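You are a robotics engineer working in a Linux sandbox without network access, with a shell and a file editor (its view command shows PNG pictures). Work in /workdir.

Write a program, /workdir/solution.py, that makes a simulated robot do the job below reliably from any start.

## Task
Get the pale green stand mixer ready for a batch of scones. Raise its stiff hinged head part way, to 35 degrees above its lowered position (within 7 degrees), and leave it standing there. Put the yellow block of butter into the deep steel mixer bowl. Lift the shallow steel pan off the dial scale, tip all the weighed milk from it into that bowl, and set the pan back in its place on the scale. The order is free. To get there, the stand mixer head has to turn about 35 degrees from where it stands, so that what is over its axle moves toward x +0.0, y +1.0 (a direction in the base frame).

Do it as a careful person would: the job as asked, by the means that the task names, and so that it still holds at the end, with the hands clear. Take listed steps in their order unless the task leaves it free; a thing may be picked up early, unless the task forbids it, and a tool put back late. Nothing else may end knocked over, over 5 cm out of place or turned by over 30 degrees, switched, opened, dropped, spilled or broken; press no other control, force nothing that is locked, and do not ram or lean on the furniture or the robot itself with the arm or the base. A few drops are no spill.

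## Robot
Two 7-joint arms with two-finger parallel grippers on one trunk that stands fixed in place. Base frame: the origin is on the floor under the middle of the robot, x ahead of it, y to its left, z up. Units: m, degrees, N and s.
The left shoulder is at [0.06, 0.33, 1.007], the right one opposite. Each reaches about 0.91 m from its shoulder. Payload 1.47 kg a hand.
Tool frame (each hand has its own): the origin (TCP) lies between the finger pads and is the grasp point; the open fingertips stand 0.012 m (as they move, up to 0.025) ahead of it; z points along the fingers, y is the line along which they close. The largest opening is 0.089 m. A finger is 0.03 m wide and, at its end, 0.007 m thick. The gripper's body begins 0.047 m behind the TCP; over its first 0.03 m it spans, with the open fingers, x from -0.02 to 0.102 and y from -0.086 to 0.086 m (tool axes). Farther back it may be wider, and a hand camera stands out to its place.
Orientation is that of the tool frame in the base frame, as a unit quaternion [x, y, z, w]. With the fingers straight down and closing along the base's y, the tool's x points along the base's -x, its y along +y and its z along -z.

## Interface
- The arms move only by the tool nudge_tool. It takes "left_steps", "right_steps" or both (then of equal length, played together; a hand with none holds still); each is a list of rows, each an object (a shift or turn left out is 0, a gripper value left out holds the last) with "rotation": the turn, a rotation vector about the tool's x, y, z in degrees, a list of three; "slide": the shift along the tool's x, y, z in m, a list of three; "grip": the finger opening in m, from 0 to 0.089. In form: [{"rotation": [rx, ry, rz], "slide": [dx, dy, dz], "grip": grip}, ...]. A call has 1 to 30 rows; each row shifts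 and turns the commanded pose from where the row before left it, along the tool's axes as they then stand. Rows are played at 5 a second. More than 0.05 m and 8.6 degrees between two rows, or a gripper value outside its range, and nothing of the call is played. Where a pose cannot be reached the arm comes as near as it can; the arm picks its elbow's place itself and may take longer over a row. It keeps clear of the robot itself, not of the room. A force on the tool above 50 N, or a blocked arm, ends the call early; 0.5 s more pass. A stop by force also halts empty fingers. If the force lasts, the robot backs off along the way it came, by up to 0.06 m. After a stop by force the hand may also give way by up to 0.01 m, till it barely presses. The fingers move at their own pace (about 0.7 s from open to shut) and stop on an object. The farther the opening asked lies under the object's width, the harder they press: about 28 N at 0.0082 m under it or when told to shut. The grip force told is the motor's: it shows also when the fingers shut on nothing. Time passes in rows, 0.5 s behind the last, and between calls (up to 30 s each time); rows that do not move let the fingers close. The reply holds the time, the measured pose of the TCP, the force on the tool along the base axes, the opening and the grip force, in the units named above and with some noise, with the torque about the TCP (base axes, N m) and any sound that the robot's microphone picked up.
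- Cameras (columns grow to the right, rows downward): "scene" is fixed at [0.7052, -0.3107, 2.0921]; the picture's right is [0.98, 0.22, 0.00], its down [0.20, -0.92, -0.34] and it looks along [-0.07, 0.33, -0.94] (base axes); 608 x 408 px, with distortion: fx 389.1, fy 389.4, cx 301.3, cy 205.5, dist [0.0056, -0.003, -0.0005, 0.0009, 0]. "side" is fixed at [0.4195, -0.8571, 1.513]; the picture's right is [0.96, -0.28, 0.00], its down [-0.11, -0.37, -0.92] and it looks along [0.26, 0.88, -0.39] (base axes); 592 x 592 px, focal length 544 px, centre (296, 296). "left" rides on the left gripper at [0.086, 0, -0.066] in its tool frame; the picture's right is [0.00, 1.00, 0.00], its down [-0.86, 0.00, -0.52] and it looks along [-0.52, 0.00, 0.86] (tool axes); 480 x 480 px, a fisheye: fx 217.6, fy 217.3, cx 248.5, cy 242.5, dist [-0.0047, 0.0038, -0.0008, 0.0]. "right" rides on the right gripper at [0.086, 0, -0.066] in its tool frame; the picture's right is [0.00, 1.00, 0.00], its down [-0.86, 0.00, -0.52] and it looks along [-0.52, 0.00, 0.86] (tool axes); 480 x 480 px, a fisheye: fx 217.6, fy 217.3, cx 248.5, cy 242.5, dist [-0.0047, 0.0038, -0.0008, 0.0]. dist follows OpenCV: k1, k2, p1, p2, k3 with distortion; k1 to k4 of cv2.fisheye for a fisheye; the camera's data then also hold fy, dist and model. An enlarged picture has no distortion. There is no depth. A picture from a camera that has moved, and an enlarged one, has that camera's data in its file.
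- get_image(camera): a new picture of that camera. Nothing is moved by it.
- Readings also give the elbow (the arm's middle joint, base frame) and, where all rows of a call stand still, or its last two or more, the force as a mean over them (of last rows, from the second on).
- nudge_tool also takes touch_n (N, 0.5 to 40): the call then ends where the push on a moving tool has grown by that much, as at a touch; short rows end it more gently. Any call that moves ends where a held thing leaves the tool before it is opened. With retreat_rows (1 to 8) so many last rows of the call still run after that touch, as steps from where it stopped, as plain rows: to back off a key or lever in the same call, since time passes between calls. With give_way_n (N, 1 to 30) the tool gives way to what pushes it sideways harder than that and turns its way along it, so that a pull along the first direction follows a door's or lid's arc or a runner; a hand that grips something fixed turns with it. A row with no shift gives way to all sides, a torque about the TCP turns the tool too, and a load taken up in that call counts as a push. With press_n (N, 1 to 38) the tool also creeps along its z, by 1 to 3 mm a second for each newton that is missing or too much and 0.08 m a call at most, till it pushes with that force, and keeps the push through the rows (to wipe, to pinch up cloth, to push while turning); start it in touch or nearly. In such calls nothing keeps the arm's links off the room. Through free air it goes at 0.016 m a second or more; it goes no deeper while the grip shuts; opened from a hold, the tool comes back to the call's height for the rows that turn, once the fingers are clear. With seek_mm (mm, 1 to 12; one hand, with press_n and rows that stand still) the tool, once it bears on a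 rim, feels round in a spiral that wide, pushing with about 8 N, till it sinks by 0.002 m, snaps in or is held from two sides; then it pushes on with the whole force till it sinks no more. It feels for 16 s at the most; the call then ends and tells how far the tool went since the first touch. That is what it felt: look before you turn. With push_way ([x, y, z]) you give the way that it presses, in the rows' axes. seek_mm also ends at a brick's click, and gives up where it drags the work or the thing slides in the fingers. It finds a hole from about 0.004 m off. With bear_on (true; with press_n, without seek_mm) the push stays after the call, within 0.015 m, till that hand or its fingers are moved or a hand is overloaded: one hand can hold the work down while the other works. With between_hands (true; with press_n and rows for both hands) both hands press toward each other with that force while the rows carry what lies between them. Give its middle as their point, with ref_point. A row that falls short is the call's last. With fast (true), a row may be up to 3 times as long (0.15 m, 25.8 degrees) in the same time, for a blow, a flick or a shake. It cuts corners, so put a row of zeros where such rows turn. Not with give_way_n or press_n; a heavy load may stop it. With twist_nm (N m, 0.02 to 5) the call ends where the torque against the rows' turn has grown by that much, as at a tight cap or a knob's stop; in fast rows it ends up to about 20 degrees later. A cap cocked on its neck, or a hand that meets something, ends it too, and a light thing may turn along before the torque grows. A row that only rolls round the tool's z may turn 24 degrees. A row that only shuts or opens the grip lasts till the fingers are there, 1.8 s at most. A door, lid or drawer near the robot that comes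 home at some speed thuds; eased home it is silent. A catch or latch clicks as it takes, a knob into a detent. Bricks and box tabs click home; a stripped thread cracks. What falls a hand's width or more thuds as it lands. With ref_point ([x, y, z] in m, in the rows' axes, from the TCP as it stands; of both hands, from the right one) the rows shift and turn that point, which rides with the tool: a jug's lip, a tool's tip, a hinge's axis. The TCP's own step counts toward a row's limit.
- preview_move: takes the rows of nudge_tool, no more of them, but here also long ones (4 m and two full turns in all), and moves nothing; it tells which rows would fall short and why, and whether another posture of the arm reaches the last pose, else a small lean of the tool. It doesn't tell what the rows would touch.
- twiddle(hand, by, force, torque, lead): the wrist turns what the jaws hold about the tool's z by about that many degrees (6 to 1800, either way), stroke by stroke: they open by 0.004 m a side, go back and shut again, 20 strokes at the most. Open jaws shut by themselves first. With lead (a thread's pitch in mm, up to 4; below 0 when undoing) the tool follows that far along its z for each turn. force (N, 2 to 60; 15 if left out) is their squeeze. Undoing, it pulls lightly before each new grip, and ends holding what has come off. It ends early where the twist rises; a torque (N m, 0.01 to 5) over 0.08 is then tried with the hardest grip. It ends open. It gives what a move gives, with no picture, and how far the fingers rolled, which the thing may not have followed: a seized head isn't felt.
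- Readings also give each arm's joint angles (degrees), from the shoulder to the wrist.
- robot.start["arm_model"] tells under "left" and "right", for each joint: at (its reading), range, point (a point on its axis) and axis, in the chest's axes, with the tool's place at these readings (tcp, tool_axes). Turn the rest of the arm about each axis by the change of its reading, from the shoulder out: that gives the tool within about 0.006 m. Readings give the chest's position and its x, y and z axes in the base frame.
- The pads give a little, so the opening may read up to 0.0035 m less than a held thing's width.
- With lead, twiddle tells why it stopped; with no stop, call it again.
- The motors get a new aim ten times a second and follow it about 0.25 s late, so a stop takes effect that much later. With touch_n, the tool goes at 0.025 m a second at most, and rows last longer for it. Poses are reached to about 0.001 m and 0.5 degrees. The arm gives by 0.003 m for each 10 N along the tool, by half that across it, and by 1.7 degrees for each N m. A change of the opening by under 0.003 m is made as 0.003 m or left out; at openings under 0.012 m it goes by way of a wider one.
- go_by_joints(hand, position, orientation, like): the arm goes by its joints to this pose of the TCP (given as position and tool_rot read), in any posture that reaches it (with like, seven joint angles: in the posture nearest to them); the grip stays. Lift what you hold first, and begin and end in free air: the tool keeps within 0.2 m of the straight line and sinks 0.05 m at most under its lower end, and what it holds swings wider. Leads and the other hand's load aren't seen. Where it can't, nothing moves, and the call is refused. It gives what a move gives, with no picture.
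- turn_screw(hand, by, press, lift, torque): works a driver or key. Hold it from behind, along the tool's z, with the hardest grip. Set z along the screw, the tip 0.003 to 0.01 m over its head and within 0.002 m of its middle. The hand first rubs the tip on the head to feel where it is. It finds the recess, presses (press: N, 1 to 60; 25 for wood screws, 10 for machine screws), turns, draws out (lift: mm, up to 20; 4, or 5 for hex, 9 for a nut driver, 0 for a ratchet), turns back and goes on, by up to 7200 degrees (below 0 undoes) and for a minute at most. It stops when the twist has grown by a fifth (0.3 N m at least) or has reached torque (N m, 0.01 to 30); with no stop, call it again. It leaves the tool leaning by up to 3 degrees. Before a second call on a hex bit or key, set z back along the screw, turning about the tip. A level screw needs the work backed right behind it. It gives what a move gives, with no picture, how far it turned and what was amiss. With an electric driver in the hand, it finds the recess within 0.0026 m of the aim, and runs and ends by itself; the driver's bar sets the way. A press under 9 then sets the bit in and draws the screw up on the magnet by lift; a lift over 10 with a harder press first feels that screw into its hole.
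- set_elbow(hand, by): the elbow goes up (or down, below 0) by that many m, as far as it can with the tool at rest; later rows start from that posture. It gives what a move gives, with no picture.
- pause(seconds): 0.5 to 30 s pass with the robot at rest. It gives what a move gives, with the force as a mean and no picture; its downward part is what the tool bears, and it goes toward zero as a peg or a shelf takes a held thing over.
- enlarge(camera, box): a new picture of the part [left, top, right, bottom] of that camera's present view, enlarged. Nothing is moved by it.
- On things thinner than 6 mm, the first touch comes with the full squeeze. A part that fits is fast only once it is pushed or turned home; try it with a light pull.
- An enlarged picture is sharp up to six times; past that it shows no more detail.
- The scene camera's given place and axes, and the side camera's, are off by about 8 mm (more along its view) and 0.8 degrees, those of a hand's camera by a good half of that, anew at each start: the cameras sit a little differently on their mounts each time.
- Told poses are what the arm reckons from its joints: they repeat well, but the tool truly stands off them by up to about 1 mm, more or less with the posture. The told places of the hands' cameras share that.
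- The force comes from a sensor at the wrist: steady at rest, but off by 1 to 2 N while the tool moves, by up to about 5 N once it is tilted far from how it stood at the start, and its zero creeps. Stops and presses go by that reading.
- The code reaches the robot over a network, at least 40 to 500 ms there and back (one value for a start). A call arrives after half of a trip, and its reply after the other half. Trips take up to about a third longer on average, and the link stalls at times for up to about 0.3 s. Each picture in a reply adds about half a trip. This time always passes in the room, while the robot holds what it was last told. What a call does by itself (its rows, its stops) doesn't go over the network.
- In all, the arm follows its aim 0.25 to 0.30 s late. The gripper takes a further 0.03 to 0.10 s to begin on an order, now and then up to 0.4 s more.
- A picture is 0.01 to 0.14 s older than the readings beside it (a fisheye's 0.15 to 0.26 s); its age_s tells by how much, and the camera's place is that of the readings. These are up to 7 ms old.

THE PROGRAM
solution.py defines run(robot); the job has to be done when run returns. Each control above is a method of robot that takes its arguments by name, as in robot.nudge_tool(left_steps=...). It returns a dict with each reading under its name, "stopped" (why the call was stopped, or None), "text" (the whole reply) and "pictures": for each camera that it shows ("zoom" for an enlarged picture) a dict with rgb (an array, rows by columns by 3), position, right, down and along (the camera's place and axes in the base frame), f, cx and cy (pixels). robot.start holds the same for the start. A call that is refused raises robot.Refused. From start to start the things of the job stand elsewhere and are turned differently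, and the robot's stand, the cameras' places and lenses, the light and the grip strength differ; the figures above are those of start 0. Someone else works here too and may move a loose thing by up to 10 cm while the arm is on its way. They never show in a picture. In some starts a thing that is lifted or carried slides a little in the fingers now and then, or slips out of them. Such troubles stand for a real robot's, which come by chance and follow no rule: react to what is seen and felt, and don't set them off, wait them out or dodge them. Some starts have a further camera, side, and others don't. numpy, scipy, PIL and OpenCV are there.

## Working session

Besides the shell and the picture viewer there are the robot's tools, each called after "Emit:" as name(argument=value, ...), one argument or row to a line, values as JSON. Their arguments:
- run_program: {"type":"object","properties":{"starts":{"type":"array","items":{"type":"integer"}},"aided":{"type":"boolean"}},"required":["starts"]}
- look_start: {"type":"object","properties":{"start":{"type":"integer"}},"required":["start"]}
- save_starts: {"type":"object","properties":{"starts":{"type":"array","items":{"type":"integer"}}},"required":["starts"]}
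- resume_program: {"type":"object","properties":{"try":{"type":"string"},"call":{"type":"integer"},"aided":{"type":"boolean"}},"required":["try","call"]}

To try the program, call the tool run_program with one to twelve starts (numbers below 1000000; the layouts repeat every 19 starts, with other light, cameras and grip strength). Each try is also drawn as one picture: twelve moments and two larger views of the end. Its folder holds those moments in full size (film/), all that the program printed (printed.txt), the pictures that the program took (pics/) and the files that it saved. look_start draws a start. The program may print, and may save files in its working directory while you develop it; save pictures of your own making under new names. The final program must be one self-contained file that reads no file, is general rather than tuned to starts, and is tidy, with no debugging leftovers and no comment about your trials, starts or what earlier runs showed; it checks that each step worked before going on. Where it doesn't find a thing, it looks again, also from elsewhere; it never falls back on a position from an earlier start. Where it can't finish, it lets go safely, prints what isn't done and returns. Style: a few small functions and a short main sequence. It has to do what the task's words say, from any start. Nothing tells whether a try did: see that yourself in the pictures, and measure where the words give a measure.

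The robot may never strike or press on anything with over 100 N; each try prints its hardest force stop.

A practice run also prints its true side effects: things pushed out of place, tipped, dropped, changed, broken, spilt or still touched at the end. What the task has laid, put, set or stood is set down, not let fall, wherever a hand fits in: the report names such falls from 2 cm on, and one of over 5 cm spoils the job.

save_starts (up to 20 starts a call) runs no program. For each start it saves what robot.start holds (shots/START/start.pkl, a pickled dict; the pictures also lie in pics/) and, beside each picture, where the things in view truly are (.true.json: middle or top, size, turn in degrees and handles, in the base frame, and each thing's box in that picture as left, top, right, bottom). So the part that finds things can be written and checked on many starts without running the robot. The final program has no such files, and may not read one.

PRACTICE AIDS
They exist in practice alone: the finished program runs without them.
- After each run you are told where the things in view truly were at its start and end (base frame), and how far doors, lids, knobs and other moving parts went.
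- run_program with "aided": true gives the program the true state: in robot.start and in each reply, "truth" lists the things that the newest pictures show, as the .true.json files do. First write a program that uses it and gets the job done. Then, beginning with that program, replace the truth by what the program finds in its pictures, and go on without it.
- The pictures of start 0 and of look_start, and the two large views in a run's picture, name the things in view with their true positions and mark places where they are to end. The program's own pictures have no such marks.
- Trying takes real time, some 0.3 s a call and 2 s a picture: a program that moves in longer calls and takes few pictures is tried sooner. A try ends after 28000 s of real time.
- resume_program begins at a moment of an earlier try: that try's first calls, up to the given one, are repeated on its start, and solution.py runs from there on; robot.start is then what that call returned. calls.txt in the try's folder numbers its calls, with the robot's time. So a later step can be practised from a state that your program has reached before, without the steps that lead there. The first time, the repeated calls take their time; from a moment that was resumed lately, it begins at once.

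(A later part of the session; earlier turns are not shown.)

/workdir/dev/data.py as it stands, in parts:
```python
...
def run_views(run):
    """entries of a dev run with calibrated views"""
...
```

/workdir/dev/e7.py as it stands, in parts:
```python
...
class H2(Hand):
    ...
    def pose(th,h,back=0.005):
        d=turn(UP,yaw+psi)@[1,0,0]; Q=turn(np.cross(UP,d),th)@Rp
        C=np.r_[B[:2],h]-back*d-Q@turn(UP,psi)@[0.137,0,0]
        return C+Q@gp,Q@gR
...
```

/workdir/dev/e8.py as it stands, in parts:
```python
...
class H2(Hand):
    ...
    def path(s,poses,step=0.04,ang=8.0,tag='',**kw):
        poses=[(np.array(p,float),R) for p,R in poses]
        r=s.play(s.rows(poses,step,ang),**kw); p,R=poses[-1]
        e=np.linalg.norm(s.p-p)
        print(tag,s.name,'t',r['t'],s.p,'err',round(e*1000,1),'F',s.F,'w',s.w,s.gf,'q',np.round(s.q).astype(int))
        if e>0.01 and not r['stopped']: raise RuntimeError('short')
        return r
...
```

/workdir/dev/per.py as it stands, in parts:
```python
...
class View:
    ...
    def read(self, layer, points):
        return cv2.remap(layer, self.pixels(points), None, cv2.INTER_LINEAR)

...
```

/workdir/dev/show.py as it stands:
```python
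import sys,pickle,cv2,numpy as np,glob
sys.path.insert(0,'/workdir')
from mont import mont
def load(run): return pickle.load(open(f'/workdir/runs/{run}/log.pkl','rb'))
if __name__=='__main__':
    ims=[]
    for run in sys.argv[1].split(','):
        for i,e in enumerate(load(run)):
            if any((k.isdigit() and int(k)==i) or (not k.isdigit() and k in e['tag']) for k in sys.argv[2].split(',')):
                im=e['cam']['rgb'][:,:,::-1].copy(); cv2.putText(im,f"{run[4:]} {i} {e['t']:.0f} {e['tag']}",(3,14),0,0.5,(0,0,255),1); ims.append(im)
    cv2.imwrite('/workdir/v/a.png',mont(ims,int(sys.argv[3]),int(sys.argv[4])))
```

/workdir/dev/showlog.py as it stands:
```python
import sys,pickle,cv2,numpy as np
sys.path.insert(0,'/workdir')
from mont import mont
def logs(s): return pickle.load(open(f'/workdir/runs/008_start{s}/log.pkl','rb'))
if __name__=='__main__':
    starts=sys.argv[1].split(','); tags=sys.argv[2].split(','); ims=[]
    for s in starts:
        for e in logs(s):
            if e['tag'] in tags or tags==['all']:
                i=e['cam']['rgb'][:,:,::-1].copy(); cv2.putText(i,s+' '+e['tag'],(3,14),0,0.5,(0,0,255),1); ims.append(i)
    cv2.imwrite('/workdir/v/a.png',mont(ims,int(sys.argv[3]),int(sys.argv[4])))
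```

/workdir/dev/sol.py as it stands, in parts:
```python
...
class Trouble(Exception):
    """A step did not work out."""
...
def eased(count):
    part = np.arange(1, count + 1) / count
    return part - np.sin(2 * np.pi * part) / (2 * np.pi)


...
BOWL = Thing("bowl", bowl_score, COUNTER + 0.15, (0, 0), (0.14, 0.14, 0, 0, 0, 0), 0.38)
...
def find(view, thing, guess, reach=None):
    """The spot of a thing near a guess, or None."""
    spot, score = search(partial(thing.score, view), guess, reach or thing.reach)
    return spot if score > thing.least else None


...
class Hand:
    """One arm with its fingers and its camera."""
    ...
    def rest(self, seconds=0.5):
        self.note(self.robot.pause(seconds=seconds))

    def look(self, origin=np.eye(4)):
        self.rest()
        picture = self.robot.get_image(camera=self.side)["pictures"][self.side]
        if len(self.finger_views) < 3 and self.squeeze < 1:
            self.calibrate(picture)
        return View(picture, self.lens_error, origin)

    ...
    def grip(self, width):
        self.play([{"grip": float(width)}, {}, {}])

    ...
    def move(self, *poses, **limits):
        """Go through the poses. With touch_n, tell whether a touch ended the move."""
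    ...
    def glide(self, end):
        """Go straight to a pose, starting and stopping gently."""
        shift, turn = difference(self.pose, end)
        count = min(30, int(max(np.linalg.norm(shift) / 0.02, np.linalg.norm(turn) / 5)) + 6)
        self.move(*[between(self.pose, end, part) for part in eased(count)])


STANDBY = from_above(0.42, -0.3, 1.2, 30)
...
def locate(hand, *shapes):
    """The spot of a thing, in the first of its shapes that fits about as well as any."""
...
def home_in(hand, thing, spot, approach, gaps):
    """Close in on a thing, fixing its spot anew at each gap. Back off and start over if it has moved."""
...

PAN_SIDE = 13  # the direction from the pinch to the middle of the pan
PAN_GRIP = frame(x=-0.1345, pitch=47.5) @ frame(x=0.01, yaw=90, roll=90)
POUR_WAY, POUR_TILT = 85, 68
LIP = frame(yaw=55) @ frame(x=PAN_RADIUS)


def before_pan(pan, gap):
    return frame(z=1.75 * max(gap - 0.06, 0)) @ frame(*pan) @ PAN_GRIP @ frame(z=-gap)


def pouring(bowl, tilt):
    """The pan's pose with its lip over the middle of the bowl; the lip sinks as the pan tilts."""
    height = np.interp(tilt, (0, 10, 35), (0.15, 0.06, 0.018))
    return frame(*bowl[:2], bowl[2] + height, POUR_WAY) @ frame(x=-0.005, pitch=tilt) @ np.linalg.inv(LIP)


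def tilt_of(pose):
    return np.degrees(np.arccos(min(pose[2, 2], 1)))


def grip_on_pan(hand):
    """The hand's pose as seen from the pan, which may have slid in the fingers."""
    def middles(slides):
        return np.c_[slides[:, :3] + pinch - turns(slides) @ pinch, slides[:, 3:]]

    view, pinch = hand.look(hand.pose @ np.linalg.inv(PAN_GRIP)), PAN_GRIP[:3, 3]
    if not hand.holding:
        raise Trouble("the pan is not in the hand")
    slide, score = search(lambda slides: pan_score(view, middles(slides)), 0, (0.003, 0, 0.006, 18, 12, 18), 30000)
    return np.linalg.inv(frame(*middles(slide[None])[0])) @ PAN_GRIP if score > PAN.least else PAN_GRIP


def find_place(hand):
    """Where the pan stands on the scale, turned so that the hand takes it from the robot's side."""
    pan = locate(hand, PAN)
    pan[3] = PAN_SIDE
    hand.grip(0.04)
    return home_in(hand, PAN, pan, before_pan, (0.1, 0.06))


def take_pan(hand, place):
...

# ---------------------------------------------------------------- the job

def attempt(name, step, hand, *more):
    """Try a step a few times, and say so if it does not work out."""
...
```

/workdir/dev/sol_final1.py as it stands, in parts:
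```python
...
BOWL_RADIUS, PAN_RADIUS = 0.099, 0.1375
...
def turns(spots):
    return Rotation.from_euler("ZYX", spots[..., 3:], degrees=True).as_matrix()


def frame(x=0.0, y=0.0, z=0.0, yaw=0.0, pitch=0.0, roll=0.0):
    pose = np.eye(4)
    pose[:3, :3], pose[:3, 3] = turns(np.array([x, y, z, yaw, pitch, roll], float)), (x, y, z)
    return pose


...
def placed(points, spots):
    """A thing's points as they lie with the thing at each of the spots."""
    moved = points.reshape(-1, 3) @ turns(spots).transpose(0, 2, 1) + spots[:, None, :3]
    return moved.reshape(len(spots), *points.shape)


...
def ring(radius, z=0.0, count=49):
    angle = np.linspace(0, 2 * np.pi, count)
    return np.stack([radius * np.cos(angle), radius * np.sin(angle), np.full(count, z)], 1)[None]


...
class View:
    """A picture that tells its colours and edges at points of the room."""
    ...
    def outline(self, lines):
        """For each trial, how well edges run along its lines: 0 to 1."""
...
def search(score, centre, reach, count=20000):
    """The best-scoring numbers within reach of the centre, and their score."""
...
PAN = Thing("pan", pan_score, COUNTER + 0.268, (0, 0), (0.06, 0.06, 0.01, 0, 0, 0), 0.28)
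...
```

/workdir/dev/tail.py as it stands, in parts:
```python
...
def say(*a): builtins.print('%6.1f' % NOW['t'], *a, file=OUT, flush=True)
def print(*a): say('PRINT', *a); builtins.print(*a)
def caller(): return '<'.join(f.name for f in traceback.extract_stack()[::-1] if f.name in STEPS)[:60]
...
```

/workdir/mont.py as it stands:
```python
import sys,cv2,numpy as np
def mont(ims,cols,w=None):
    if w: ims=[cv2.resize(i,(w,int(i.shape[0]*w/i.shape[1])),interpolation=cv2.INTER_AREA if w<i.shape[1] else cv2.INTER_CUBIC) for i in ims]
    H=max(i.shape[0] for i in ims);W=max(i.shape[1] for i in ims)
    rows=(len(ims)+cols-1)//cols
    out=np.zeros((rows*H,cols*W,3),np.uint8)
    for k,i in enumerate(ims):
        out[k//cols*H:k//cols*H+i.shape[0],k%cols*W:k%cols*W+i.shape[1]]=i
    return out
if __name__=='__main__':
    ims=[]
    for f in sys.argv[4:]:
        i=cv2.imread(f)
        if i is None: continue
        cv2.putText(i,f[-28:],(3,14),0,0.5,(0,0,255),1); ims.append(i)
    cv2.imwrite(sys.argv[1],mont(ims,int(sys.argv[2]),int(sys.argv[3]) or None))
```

```bash
cd /workdir; cat dev/data.py; python3 -c "
import pickle
for i,e in enumerate(pickle.load(open('runs/035_start113/log.pkl','rb'))): print(i,e['t'],e['tag'],e['r']['right_width'],e['r']['right_position'])" | head -22; python3 dev/show.py 035_start113,035_start1 8,9,10,11,12,13 6 330
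```

```text
import sys,time,glob,json,os; sys.path.insert(0,'/workdir/dev')
from showlog import *
from sol import *
np.set_printoptions(precision=1,suppress=True,linewidth=220)
STARTS=[0,1,5,7,8,11,14,15,17,18]
def scene(s):
    S=pickle.load(open(f'/workdir/shots/{s}/start.pkl','rb')); T={}
    for f in glob.glob(f'/workdir/shots/{s}/pics/*.true.json'):
        for t in json.load(open(f))['things']: T[t['name']]=t
    return S,T
def hand_views(s):
    L=logs(s); out={}; err={}
    for h,tags in(('L',['L0','L1']),('R',['R0','R1'])):
        vs=[(View(e['cam']),e['w']) for e in L if e['tag'] in tags]
        err[h]=search(lambda t:np.mean([fingers_score(v,t,w) for v,w in vs],0),0,[.016,.016,.028],6000)[0]
    for e in L:
        e['view']=View(e['cam'],err[e['tag'][0]]) if e['tag'][0] in 'LR' else View(e['cam']); out[e['tag']]=e
    return out
def draw(view,lines,k=3,box=None,col=(0,0,255)):
    im=cv2.resize(view.lens['rgb'][:,:,::-1],None,fx=k,fy=k,interpolation=cv2.INTER_CUBIC)
    uv=(view.pixels(lines.reshape(1,-1,3))[0]+.5)*k
    for u in uv: cv2.circle(im,(int(u[0]),int(u[1])),max(1,int(k*.6)),col,-1)
    if box:
        c=uv.mean(0).astype(int); x0=int(np.clip(c[0]-box,0,im.shape[1]-2*box)); y0=int(np.clip(c[1]-box,0,im.shape[0]-2*box)); im=im[y0:y0+2*box,x0:x0+2*box]
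    return im
def bowlc(T):
    b=T['mixer bowl']; c=np.array(b['centre']); a=np.radians(b['yaw']); return np.array([c[0]-0.0185*np.cos(a),c[1]-0.0185*np.sin(a),1.05])
def second(f,centre,reach,best,far):
    g=lambda t: f(t)-(np.linalg.norm(t[:,:2]-best[:2],axis=1)<far)
    return search(g,centre,reach,30000)[1]
import re
def run_views(run):
    """entries of a dev run with calibrated views"""
    L=pickle.load(open(f'/workdir/runs/{run}/log.pkl','rb'))
    cal={}
    for e in L:
        c=e['cam']
        if c.get('model')=='fisheye':
            e['side']='left' if np.linalg.norm(np.array(c['position'])-e['r']['left_position'])<np.linalg.norm(np.array(c['position'])-e['r']['right_position']) else 'right'
            for n,x,sc in e.get('fits',[]):
                if n is None and len(x)==3: cal[e['side']]=x
            e['pose']=frame(*e['r'][e['side']+'_position']); e['pose'][:3,:3]=Rotation.from_quat(e['r'][e['side']+'_tool_rot']).as_matrix()
            e['err']=cal.get(e['side'],np.zeros(3))
        else: e['side']='scene'; e['err']=np.zeros(3)
    return L
0 0.0 views<locate<find_place 0.0888 [0.327, -0.3302, 1.2296]
1 10.3 home_in<find_place 0.04 [0.6828, -0.087, 1.3046]
2 17.2 home_in<find_place 0.04 [0.705, -0.0754, 1.2075]
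3 17.2 views<locate 0.04 [0.705, -0.0754, 1.2075]
4 26.0 views<locate 0.04 [0.3289, -0.3987, 1.247]
5 46.8  0.0052 [0.7643, -0.0622, 1.1819]
6 54.1  0.0052 [0.4445, -0.1978, 1.3025]
7 61.4  0.0052 [0.7649, -0.0619, 1.1834]
8 68.6  0.0052 [0.4451, -0.1967, 1.3034]
9 76.7  0.0052 [0.7651, -0.0632, 1.1832]
10 86.2  0.04 [0.7163, -0.0739, 1.1752]
11 102.3  0.0052 [0.7643, -0.0639, 1.1808]
12 109.6  0.0052 [0.4433, -0.1966, 1.3009]
13 116.9  0.0052 [0.7647, -0.0613, 1.1825]
14 124.1  0.0052 [0.4451, -0.1984, 1.3035]
15 132.2  0.0052 [0.7656, -0.0607, 1.185]
16 142.0  0.04 [0.7161, -0.0742, 1.1749]
17 157.9  0.0052 [0.7632, -0.063, 1.1812]
18 165.2  0.0052 [0.4446, -0.1968, 1.3039]
19 172.5  0.0052 [0.7646, -0.0603, 1.1819]
20 179.8  0.0052 [0.4449, -0.1965, 1.3058]
21 187.4  0.0052 [0.765, -0.0632, 1.1814]
```

View /workdir/v/a.png

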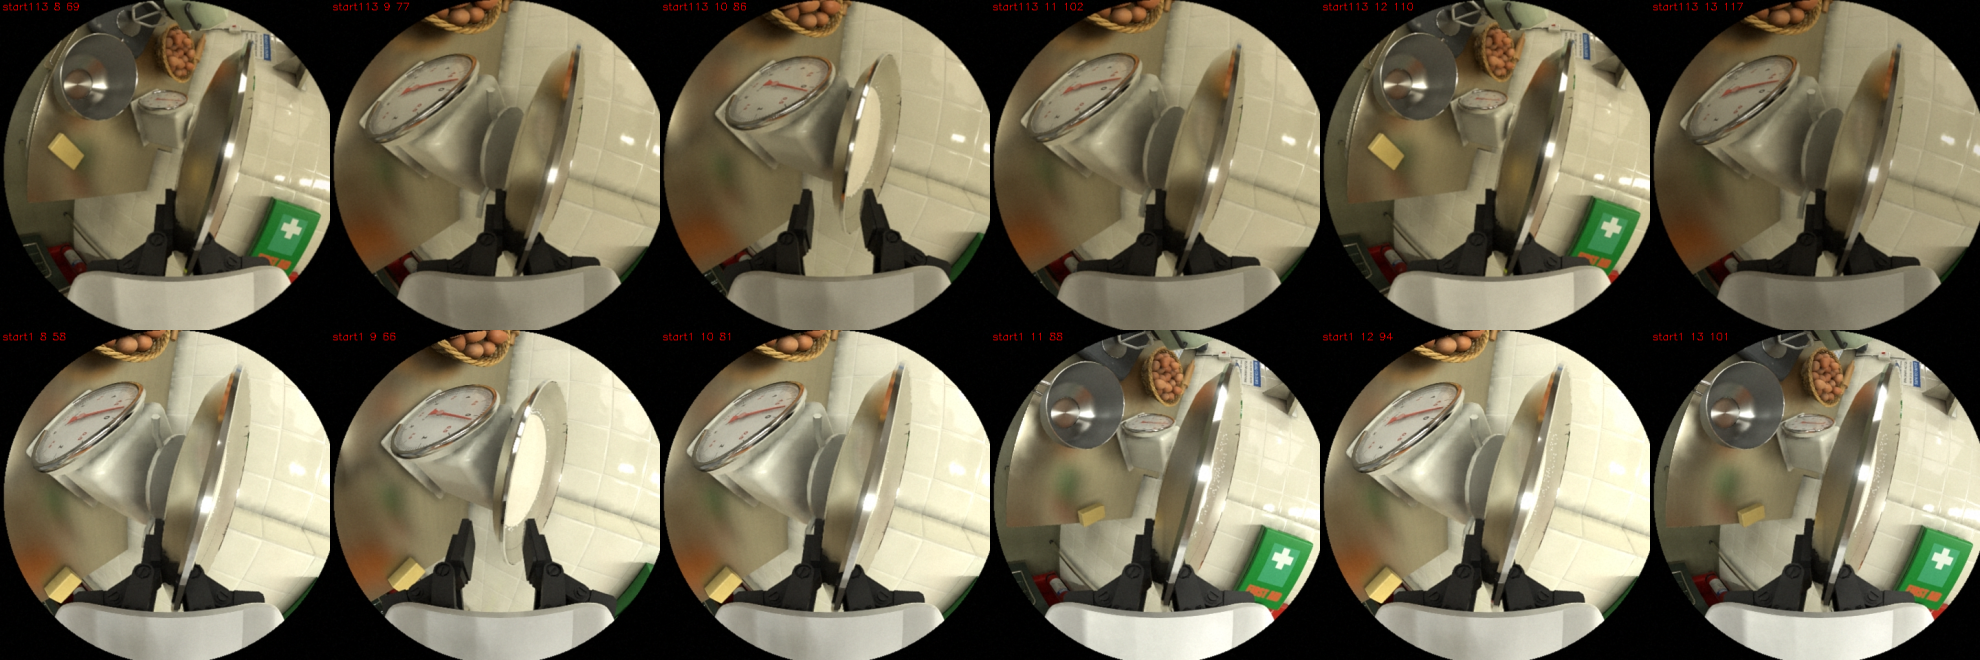

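View /workdir/runs/035_start115/film.png

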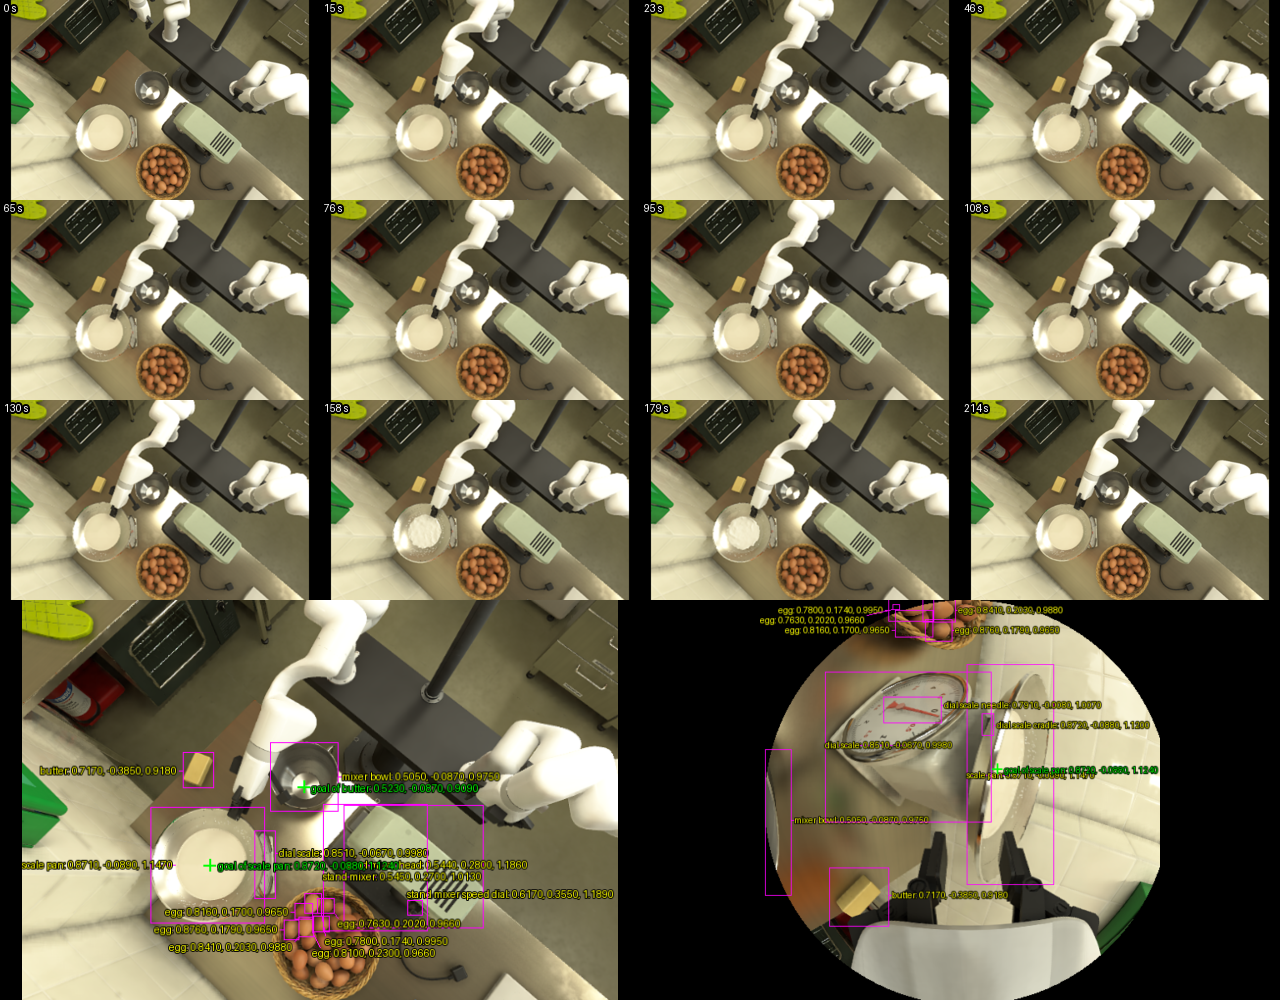

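```bash
cd /workdir; grep -h "SEE.* pan " runs/032_*/out.txt | grep home_in | sed -E 's/.*SEE (\S+) .*err/\1 err/' | sort | awk '{k=$1} {print}' | head -70 | cut -c1-100 | column -c 220; cat > /tmp/e1.py <<'E'
import sys; sys.path.insert(0,'/workdir/dev')
from data import *
G = frame(-0.1189, 0, -0.0208, pitch=32) @ frame(yaw=90, roll=90) @ frame(z=0.010)
def rim(view, spots): return view.outline(placed(ring(PAN_RADIUS), spots))
for run in sorted(glob.glob('/workdir/runs/035*')):
    L=run_views(os.path.basename(run)); print(run)
    for i,e in list(enumerate(L))[5:20]:
        t=e['truth']['scale pan']; c=np.array(t['centre'])+[0,0,.021]
        if e['r']['right_width']>0.02:
            v=View(e['cam'],e['err']); x,s=search(partial(pan_score,v),np.r_[c,13,0,0],PAN.reach); print(i,'free',(x[:3]-c)*1e3,'%.2f'%s)
        else:
            org=e['pose']@np.linalg.inv(G); v=View(e['cam'],e['err'],org); pinch=G[:3,3]
            mid=lambda s: np.c_[s[:, :3] + pinch - turns(s) @ pinch, s[:, 3:]]
            out=[]
            for f in (pan_score,rim):
                x,s=search(lambda s:f(v,mid(s)),0,(0.003,0,0.006,18,12,18),30000); P=org@frame(*mid(x[None])[0])
                out+= [(P[:3,3]-c)*1e3,x[3:],'%.2f'%s]
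            print(i,'held',*out,t['tilt'])
E
python3 /tmp/e1.py
```

```text
/workdir/runs/035_start1
5 held [ 16.1 -30.2   3.9] [-17.8   2.6  -0.3] 0.42 [  4.9   6.7 -21.8] [ 3.4 11.3  6.8] 0.49 1
6 held [  6.4   2.8 -20.9] [ 2.  11.8  6.2] 0.44 [  5.5   1.9 -20.7] [ 1.6 11.9  6. ] 0.49 1
7 held [ 15.6 -30.1   3.8] [-17.5   2.7  -0. ] 0.41 [  3.9   6.1 -21.3] [ 3.4 11.5  6.9] 0.50 1
8 held [  9.2 -22.  -24.1] [-11.3  12.    2.6] 0.43 [  3.8   1.3 -20.8] [ 1.7 12.   6.2] 0.49 1
9 free [-1.  -0.5  0.9] 0.51
10 held [  5.2 -13.5 -20.5] [-5.2 10.3  3.9] 0.44 [  6.6   3.  -18.9] [ 3.4 10.7  6.5] 0.49 1
11 held [ 14.1 -26.7   3.8] [-14.7   2.6   0.8] 0.43 [  0.5   7.3 -21.5] [ 5.7 11.2  7.8] 0.47 1
12 held [  4.6   2.4 -21.8] [ 3.5 11.8  7.2] 0.46 [  4.6   2.6 -21.7] [ 3.6 11.8  7.2] 0.49 1
13 held [-20.7  17.5  30.8] [ 11.3 -11.5 -15.4] 0.40 [  1.2   8.  -22. ] [ 5.9 11.3  7.9] 0.48 1
14 held [  4.8   3.4 -21.7] [ 3.3 11.7  7.2] 0.44 [  0.7  -0.5 -21.4] [ 1.8 11.8  6.8] 0.48 1
15 free [-0.7 -1.9  1. ] 0.48
16 held [  3.5   1.1 -20.2] [ 2.6 11.5  6.6] 0.45 [  4.7   1.6 -20.1] [ 2.7 11.7  6.6] 0.49 1
17 held [-18.6  16.6  32.8] [ 10.4 -11.8 -13.3] 0.42 [ -0.    9.4 -24.3] [ 6.5 12.   8.4] 0.49 1
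18 held [ -0.6   2.7 -23.3] [ 3.9 12.   7.4] 0.42 [  3.    9.7 -23.3] [ 7.2 12.   8.5] 0.45 0
19 held [ 13.2 -31.6   3.2] [-17.2   2.6   0.3] 0.41 [ -4.8   7.8 -23.5] [ 6.9 11.7  8.4] 0.47 0
/workdir/runs/035_start113
5 held [  7.6  -2.6 -11.6] [-1.9  5.2  2.1] 0.38 [  8.6  -8.9 -11.9] [-5.3  5.3  1.6] 0.49 1
6 held [  7.1   0.7 -11.8] [-1.4  5.1  2.3] 0.40 [  7.2   0.5 -11.8] [-1.4  5.1  2.3] 0.52 1
7 held [  4.8 -17.9 -12.3] [-9.7  5.6  1.2] 0.38 [  7.   -1.2 -12.1] [-1.4  5.2  2.2] 0.49 1
8 held [  7.7   0.6 -11.8] [-1.3  5.1  2.3] 0.39 [  7.1  -0.5 -11.8] [-1.6  5.   2.3] 0.50 1
9 held [  4.7 -18.4 -12.1] [-9.8  5.5  1.2] 0.39 [  5.3 -18.4 -12.2] [-9.8  5.5  1.3] 0.49 0
10 free [ 0.4 -0.8  0.1] 0.45
11 held [  7.5  -3.  -11.2] [-1.7  4.9  2.2] 0.39 [  7.5  -2.9 -11.2] [-1.7  4.9  2.2] 0.50 1
12 held [  8.2   0.1 -10.9] [-1.3  4.9  2.3] 0.40 [  8.1   0.2 -11. ] [-1.2  4.9  2.3] 0.53 0
13 held [  7.8  -2.1 -11.4] [-1.5  5.   2.2] 0.38 [  7.8  -2.3 -11.4] [-1.6  4.9  2.2] 0.49 1
14 held [  7.7  -0.1 -11.2] [-1.3  4.7  2.3] 0.39 [  7.8  -0.2 -11.2] [-1.4  4.8  2.3] 0.52 1
15 held [  7.6  -2.8 -11.5] [-1.8  5.1  2.1] 0.40 [  8.   -4.1 -11.7] [-2.5  5.1  2.1] 0.51 0
16 free [-1.3 -0.4  0.6] 0.45
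17 held [  7.5  -2.9 -11.8] [-2.1  5.1  2.2] 0.41 [  7.6  -3.  -11.9] [-2.2  5.1  2.2] 0.51 0
18 held [  7.4   0.2 -11.4] [-1.2  4.9  2.4] 0.39 [  7.4   0.1 -11.4] [-1.2  4.9  2.4] 0.52 0
19 held [  4.9 -18.  -12.2] [-9.6  5.4  1.4] 0.39 [  4.9 -19.  -12.2] [-10.1   5.4   1.3] 0.49 1
/workdir/runs/035_start115
5 held [ 14.  -26.4   2.5] [-15.8   2.3   0.3] 0.38 [ -1.2  12.1 -17.8] [6.8 9.  6.7] 0.44 1
6 held [  5.7   2.9 -18.4] [ 2.3 10.   5.9] 0.40 [  5.1   2.5 -18.3] [2.2 9.8 6. ] 0.45 0
7 held [ 10.3 -26.6   3.1] [-14.8   2.3   0.5] 0.40 [ -1.2  12.  -17.2] [6.9 9.  6.8] 0.45 0
8 held [  5.1   3.2 -18.6] [2.3 9.9 6. ] 0.39 [  5.7   3.4 -18.7] [2.3 9.8 6. ] 0.45 1
9 free [ 0.2 -0.3 -1. ] 0.50
10 held [  4.8  -0.8 -25.1] [ 0.7 12.   7.5] 0.37 [  6.3   4.  -18.2] [2.5 9.4 5.9] 0.45 1
11 held [ 15.9 -26.9   2.6] [-16.3   2.1   0.1] 0.39 [  5.2   4.  -18.1] [1.8 9.3 5.7] 0.45 0
12 held [  5.   -0.4 -25.6] [ 0.6 12.   7.4] 0.38 [  6.3   3.6 -18.5] [2.1 9.4 5.7] 0.45 1
13 held [ 14.  -26.2   2.9] [-15.7   2.1  -0. ] 0.38 [  0.3   8.  -24.5] [ 5.1 11.3  7.9] 0.45 1
14 held [  6.9   2.3 -17.8] [1.7 9.6 5.5] 0.39 [  5.2   1.4 -17.7] [1.5 9.5 5.5] 0.45 0
15 free [-0.3  0.  -1.1] 0.48
16 held [  7.4   0.7 -25. ] [ 1.3 11.3  7.7] 0.39 [  7.1   4.2 -17.9] [2.6 9.  5.6] 0.46 1
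17 held [ 14.6 -25.6   2.9] [-15.3   2.5   0.4] 0.40 [ -4.5  13.3 -17.5] [8.6 8.9 7.3] 0.45 0
18 held [  5.3   3.3 -19.7] [ 2.4 10.3  6.1] 0.36 [  5.3   3.3 -19.7] [ 2.4 10.3  6.1] 0.44 0
19 held [  9.1 -27.6   2.8] [-14.1   2.5   0.5] 0.38 [ -4.6  12.1 -17.3] [8.7 8.7 7.2] 0.45 1
/workdir/runs/035_start123
5 free [ 7.7 12.8 10. ] 0.63
6 held [  8.1  -2.7 -14.8] [-1.5  6.9  3. ] 0.37 [  4.4 -19.1 -14.8] [-9.5  7.1  1.7] 0.47 1
7 held [  2.5   9.9 -14.1] [4.8 7.5 4.6] 0.35 [  2.5   9.9 -14.1] [4.8 7.5 4.6] 0.47 1
8 held [  8.5  -5.5 -15.2] [-2.8  7.1  2.6] 0.38 [  4.8 -20.9 -15.6] [-10.3   7.3   1.6] 0.47 1
9 held [  5.8   4.7 -14.4] [1.5 6.4 3.2] 0.36 [  7.1   2.6 -14.4] [0.1 6.4 3. ] 0.47 1
10 held [  8.4  -3.5 -15.7] [-1.9  6.9  2.8] 0.36 [  8.4  -3.2 -15.7] [-1.7  6.9  2.9] 0.47 1
11 free [-3.3 -1.4  0.7] 0.41
12 held [  7.4  -1.9 -16.6] [-1.3  7.7  3.2] 0.35 [  7.4  -2.  -16.6] [-1.3  7.7  3.2] 0.45 1
13 held [  3.2   4.7 -15.5] [2.4 8.5 4.6] 0.36 [  3.3   4.6 -15.5] [2.3 8.4 4.6] 0.47 0
14 held [  7.4  -2.6 -17.3] [-1.1  7.7  3.3] 0.34 [  7.5  -2.6 -17.2] [-1.2  7.7  3.3] 0.44 1
15 held [  4.1   5.2 -15.7] [2.2 8.4 4.5] 0.35 [  2.5   9.8 -15.9] [4.8 8.1 5.1] 0.47 1
16 held [  7.7  -3.8 -17.1] [-1.6  7.5  3.1] 0.36 [  7.7  -3.9 -17.1] [-1.7  7.5  3.1] 0.46 1
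17 free [-4.  -0.5  0.9] 0.39
18 held [  7.6  -4.  -15.7] [-1.4  7.   3.1] 0.37 [  7.2  -3.4 -15.5] [-1.   6.9  3.3] 0.47 1
19 held [  6.6   0.3 -14.8] [-0.1  6.4  3.3] 0.35 [  3.6   6.4 -13.5] [3.7 7.5 4.6] 0.46 1bash: column: command not found
```

```bash
cd /workdir; for d in runs/032_* runs/035_*; do echo -n "${d#runs/}: "; grep -h "SEE.* pan " $d/out.txt | grep -v "SEE locate" | sed -E 's/.*err \[(.*) +0\. *\] score (.*)/(\1 \2)/' | tr -s ' ' | tr '\n' ' '; echo; done
```

```text
032_start100: (2.3 5.8 0. 0.52) (2.1 5.8 0. 0.53) (-2. -1.4 1.8 0.59) (-0.9 -2.6 0.5 0.53) (-0.7 -2.8 0.4 0.51) ( 1.9 -1.1 -0.6 0.48) ( 1.9 -1. -0.2 0.51) 
032_start101: (12.6 4. 0. 0.64) (12.6 4.1 0. 0.64) (12.6 4. 0. 0.64) (-3.5 0.7 -0.2 0.57) (-3.7 0.8 0.2 0.54) (-1.3 1.6 -1.1 0.53) (-2.5 1. -0.7 0.52) ( 0.6 2.3 -0.8 0.49) ( 0.3 1.9 -1.3 0.45) 
032_start102: (3. 2.8 0. 0.65) (3.8 3.9 0. 0.64) (-4.3 0.8 2.4 0.51) (-0.7 0.5 0.3 0.44) (-0.8 0.4 0.6 0.46) (-0.3 0. -0.4 0.41) (-0.7 0.1 0.6 0.46) 
032_start103: (-2.5 14.5 0. 0.67) (-2.5 14.5 0. 0.67) (-4.6 -3.6 4.2 0.54) (-4.2 -3.6 4.3 0.54) ( 0.4 -2.9 0.8 0.50) (-0.2 -2.8 1.2 0.50) (-0.1 -2. -0.8 0.44) ( 0.1 -2.5 1.2 0.47) 
032_start104: (12.1 2.5 0. 0.66) (12. 2.5 0. 0.66) ( 0.7 -5.2 2.1 0.57) ( 2.8 -3.2 -0.6 0.53) ( 2.9 -3.3 -0.6 0.52) ( 3.2 -2.7 -1.7 0.51) ( 3.1 -3.1 -0.3 0.45) 
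032_start105: ( 4.9 -2. 0. 0.65) ( 4.9 -1.9 0. 0.64) (-3.1 -0.2 2.2 0.53) (-2.2 -0.4 0.7 0.49) ( 0.6 1.4 -0.6 0.44) ( 1.3 2.3 -2.3 0.44) (-0.1 0.8 0.2 0.46) 
032_start106: (3.8 2.3 0. 0.71) (3.7 2.3 0. 0.71) (-3.7 -0.4 0.7 0.65) (-3.1 -0.1 -0.1 0.60) (-2.7 -0.4 -0.2 0.59) (-0.6 0.8 -0.7 0.53) (-3.1 -0.2 0.1 0.56) 
032_start107: (11.4 -0.1 0. 0.59) (11.4 0.1 0. 0.59) (-4.1 -1.7 -1.5 0.56) (-4. -0.7 -1.2 0.56) (-1. -0.4 -3. 0.52) (-0.9 -0.2 -2.8 0.52) ( 2. 0.5 -2.2 0.50) (-0.1 -0.2 -2.4 0.46) 
032_start108: ( 4.4 -0.9 0. 0.71) ( 3.5 -0.8 0. 0.71) (-3.9 -0.3 2.4 0.57) (-1. 0.1 0.4 0.53) (-0.5 0.2 0.5 0.50) ( 0.9 1.8 -2.1 0.44) (-1.1 -0.1 0.5 0.55) 
032_start109: (3. 5.2 0. 0.66) (3. 5.1 0. 0.66) (-2.8 -3. 1. 0.59) ( 0.7 -1.6 -1.3 0.55) ( 0.2 -1.2 -0.8 0.55) ( 0.4 -1.5 -2.1 0.47) (-1.6 -3.2 -0.5 0.49) 
032_start110: ( 4.3 -1.9 0. 0.50) ( 4.4 -1.8 0. 0.50) (-3.6 0.1 -0.5 0.51) ( 0.6 1.2 -2.4 0.52) ( 0.5 1.4 -2.1 0.46) ( 0.9 1.6 -1.5 0.45) ( 1.3 1.6 -1.7 0.51) 
032_start111: (-10.3 -6. 0. 0.62) (-10.2 -5.7 0. 0.62) (-10.1 -6. 0. 0.62) (-3.6 -1.7 2.7 0.56) ( 0.9 -0.8 -0.1 0.47) ( 0.4 -0.8 0.6 0.51) ( 0.6 -0.5 -0.2 0.44) ( 0.8 -0.5 1. 0.49) 
035_start1: ( 2.4 -8.4 0. 0.64) (-3.7 -0.4 2. 0.56) (-1.3 -0.5 0.5 0.55) 
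035_start113: ( 0.7 -5.2 0. 0.65) (-2.7 0.2 2.3 0.50) (1.1 0.3 0.2 0.49) 
035_start115: (-6. 1.8 0. 0.65) (-3. 0.6 -0.6 0.58) ( 0.9 -0.1 -1.7 0.53) 
035_start123: ( 9.2 13.4 0. 0.60) (-3.6 -0.8 4.4 0.49) (-4.1 -0.2 4.5 0.46) (-1. -0.2 1.9 0.41) 
```

```bash
cd /workdir; python3 - <<'P'
s=open('dev/sol.py').read()
a=s.index('PAN_SIDE = 13'); b=s.index('# ---------------------------------------------------------------- the job')
new='''PAN_SIDE = 13  # the direction from the pinch to the middle of the pan
PAN_BEND = frame(-0.1189, 0, -0.0208, pitch=32)  # in its wall; pinched beyond it, the pan cannot slide out
PAN_GRIP = PAN_BEND @ frame(x=0.011, yaw=90, roll=90)
POUR_WAY, POUR_TILT = 85, 68
LIP = frame(yaw=55) @ frame(x=PAN_RADIUS)


def before_pan(pan, gap):
    """On the way to the grip. Farther off, the hand stays higher and looks into the pan."""
    return frame(z=1.5 * max(gap - 0.06, 0)) @ frame(*pan) @ PAN_GRIP @ frame(z=-gap)


def over_scale(place, gap):
    return frame(z=gap) @ frame(*place) @ PAN_GRIP


def pouring(bowl, tilt):
    """The hand's pose with the pan's lip over the middle of the bowl; the lip sinks as the pan tilts."""
    height = np.interp(tilt, (0, 10, 35), (0.15, 0.06, 0.018))
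    lip = frame(*bowl[:2], bowl[2] + height, POUR_WAY) @ frame(x=-0.005, pitch=tilt)
    return lip @ np.linalg.inv(LIP) @ PAN_GRIP


def above_bowl(bowl, gap):
    return frame(0.05, 0.03, gap) @ pouring(bowl, 0)


def weigh_pan(hand):
    hand.rest(2)
    if not hand.holding:
        raise Trouble("the pan is not in the hand")
    return hand.load


def find_place(hand):
    """Where the pan stands on the scale, turned so that the hand takes it from the robot's side."""
    pan = locate(hand, PAN)
    pan[3] = PAN_SIDE
    hand.grip(0.04)
    return home_in(hand, PAN, pan, before_pan, (0.13, 0.08))


def take_pan(hand, place):
    """Lift the pan just clear of the scale, and tell its weight."""
    pan = home_in(hand, PAN, place, before_pan, (0.13, 0.08))
    if hand.move(before_pan(pan, 0.06), before_pan(pan, 0), touch_n=5):
        raise Trouble("the fingers do not get round the pan's wall")
    for width in (0.025, 0.018, 0.013, 0):
        hand.grip(width)
    hand.glide(over_scale(pan, 0.04))
    return weigh_pan(hand)


def leave_pan(hand, place):
    """Set the pan down if the hand has it, let go and draw the hand back."""
    if hand.holding:
        hand.glide(over_scale(place, 0.04))
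        hand.move(over_scale(place, -0.012), touch_n=3)
    hand.grip(0.04)
    hand.glide(hand.pose @ frame(z=-0.065))
    hand.glide(before_pan(place, 0.08))


def tip_pan(hand, bowl):
    bowl = home_in(hand, BOWL, bowl, above_bowl, (0.13,))
    hand.glide(pouring(bowl, 10))
    try:
        hand.move(*[pouring(bowl, 10 + part * (POUR_TILT - 10)) for part in eased(30)])
        hand.rest(3)
    finally:
        tilt = np.degrees(np.arccos((hand.pose @ np.linalg.inv(PAN_GRIP))[2, 2]))
        hand.move(*[pouring(bowl, (1 - part) * tilt) for part in eased(20)])


def pour_milk(hand, place):
    hand.glide(STANDBY)
    bowl = locate(hand, BOWL)
    try:
        full = take_pan(hand, place)
        tip_pan(hand, bowl)
        hand.glide(over_scale(place, 0.04))
        if full - weigh_pan(hand) < 0.2:
            raise Trouble("the pan has not become lighter")
    except Trouble:
        leave_pan(hand, place)
        raise


def return_pan(hand, place):
    try:
        if not hand.holding:
            take_pan(hand, place)
    finally:
        leave_pan(hand, place)
    seen = find(hand.look(), PAN, place)
    if seen is None or np.linalg.norm(seen - place) > 0.008:
        raise Trouble("the pan does not sit in its place")


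'''
open('dev/sol.py','w').write(s[:a]+new+s[b:])
P
cat > dev/x9.py <<'E'
_play = Hand.play
def play(self, rows, **limits):
    r = _play(self, rows, **limits)
    if self.squeeze > 10 and len(rows) > 3:
        self.robot.get_image(camera='right'); t = NOW['truth']['scale pan']
        say('EXP', caller()[:22], ((np.array(t['centre']) - self.pose[:3, 3]) @ self.pose[:3, :3] * 1e3).round(0), t['tilt'], 'w %.1f' % (self.width * 1e3), NOW['r']['right_ft_torque'])
    return r
Hand.play = play
def run(robot):
    right = Hand(robot, "right")
    place = attempt("find", find_place, right)
    for k in range(3):
        right.glide(STANDBY); bowl = locate(right, BOWL)
        full = take_pan(right, place); tip_pan(right, bowl); right.glide(over_scale(place, 0.04)); say('EXP weights', full, weigh_pan(right))
        attempt("back", return_pan, right, place)
        say('EXP needle', NOW['truth'].get('dial scale needle', {}).get('now'), NOW['truth']['scale pan']['centre'])
E
cat dev/sol.py dev/x9.py dev/tail.py > solution.py
```

```text
(no output)
```

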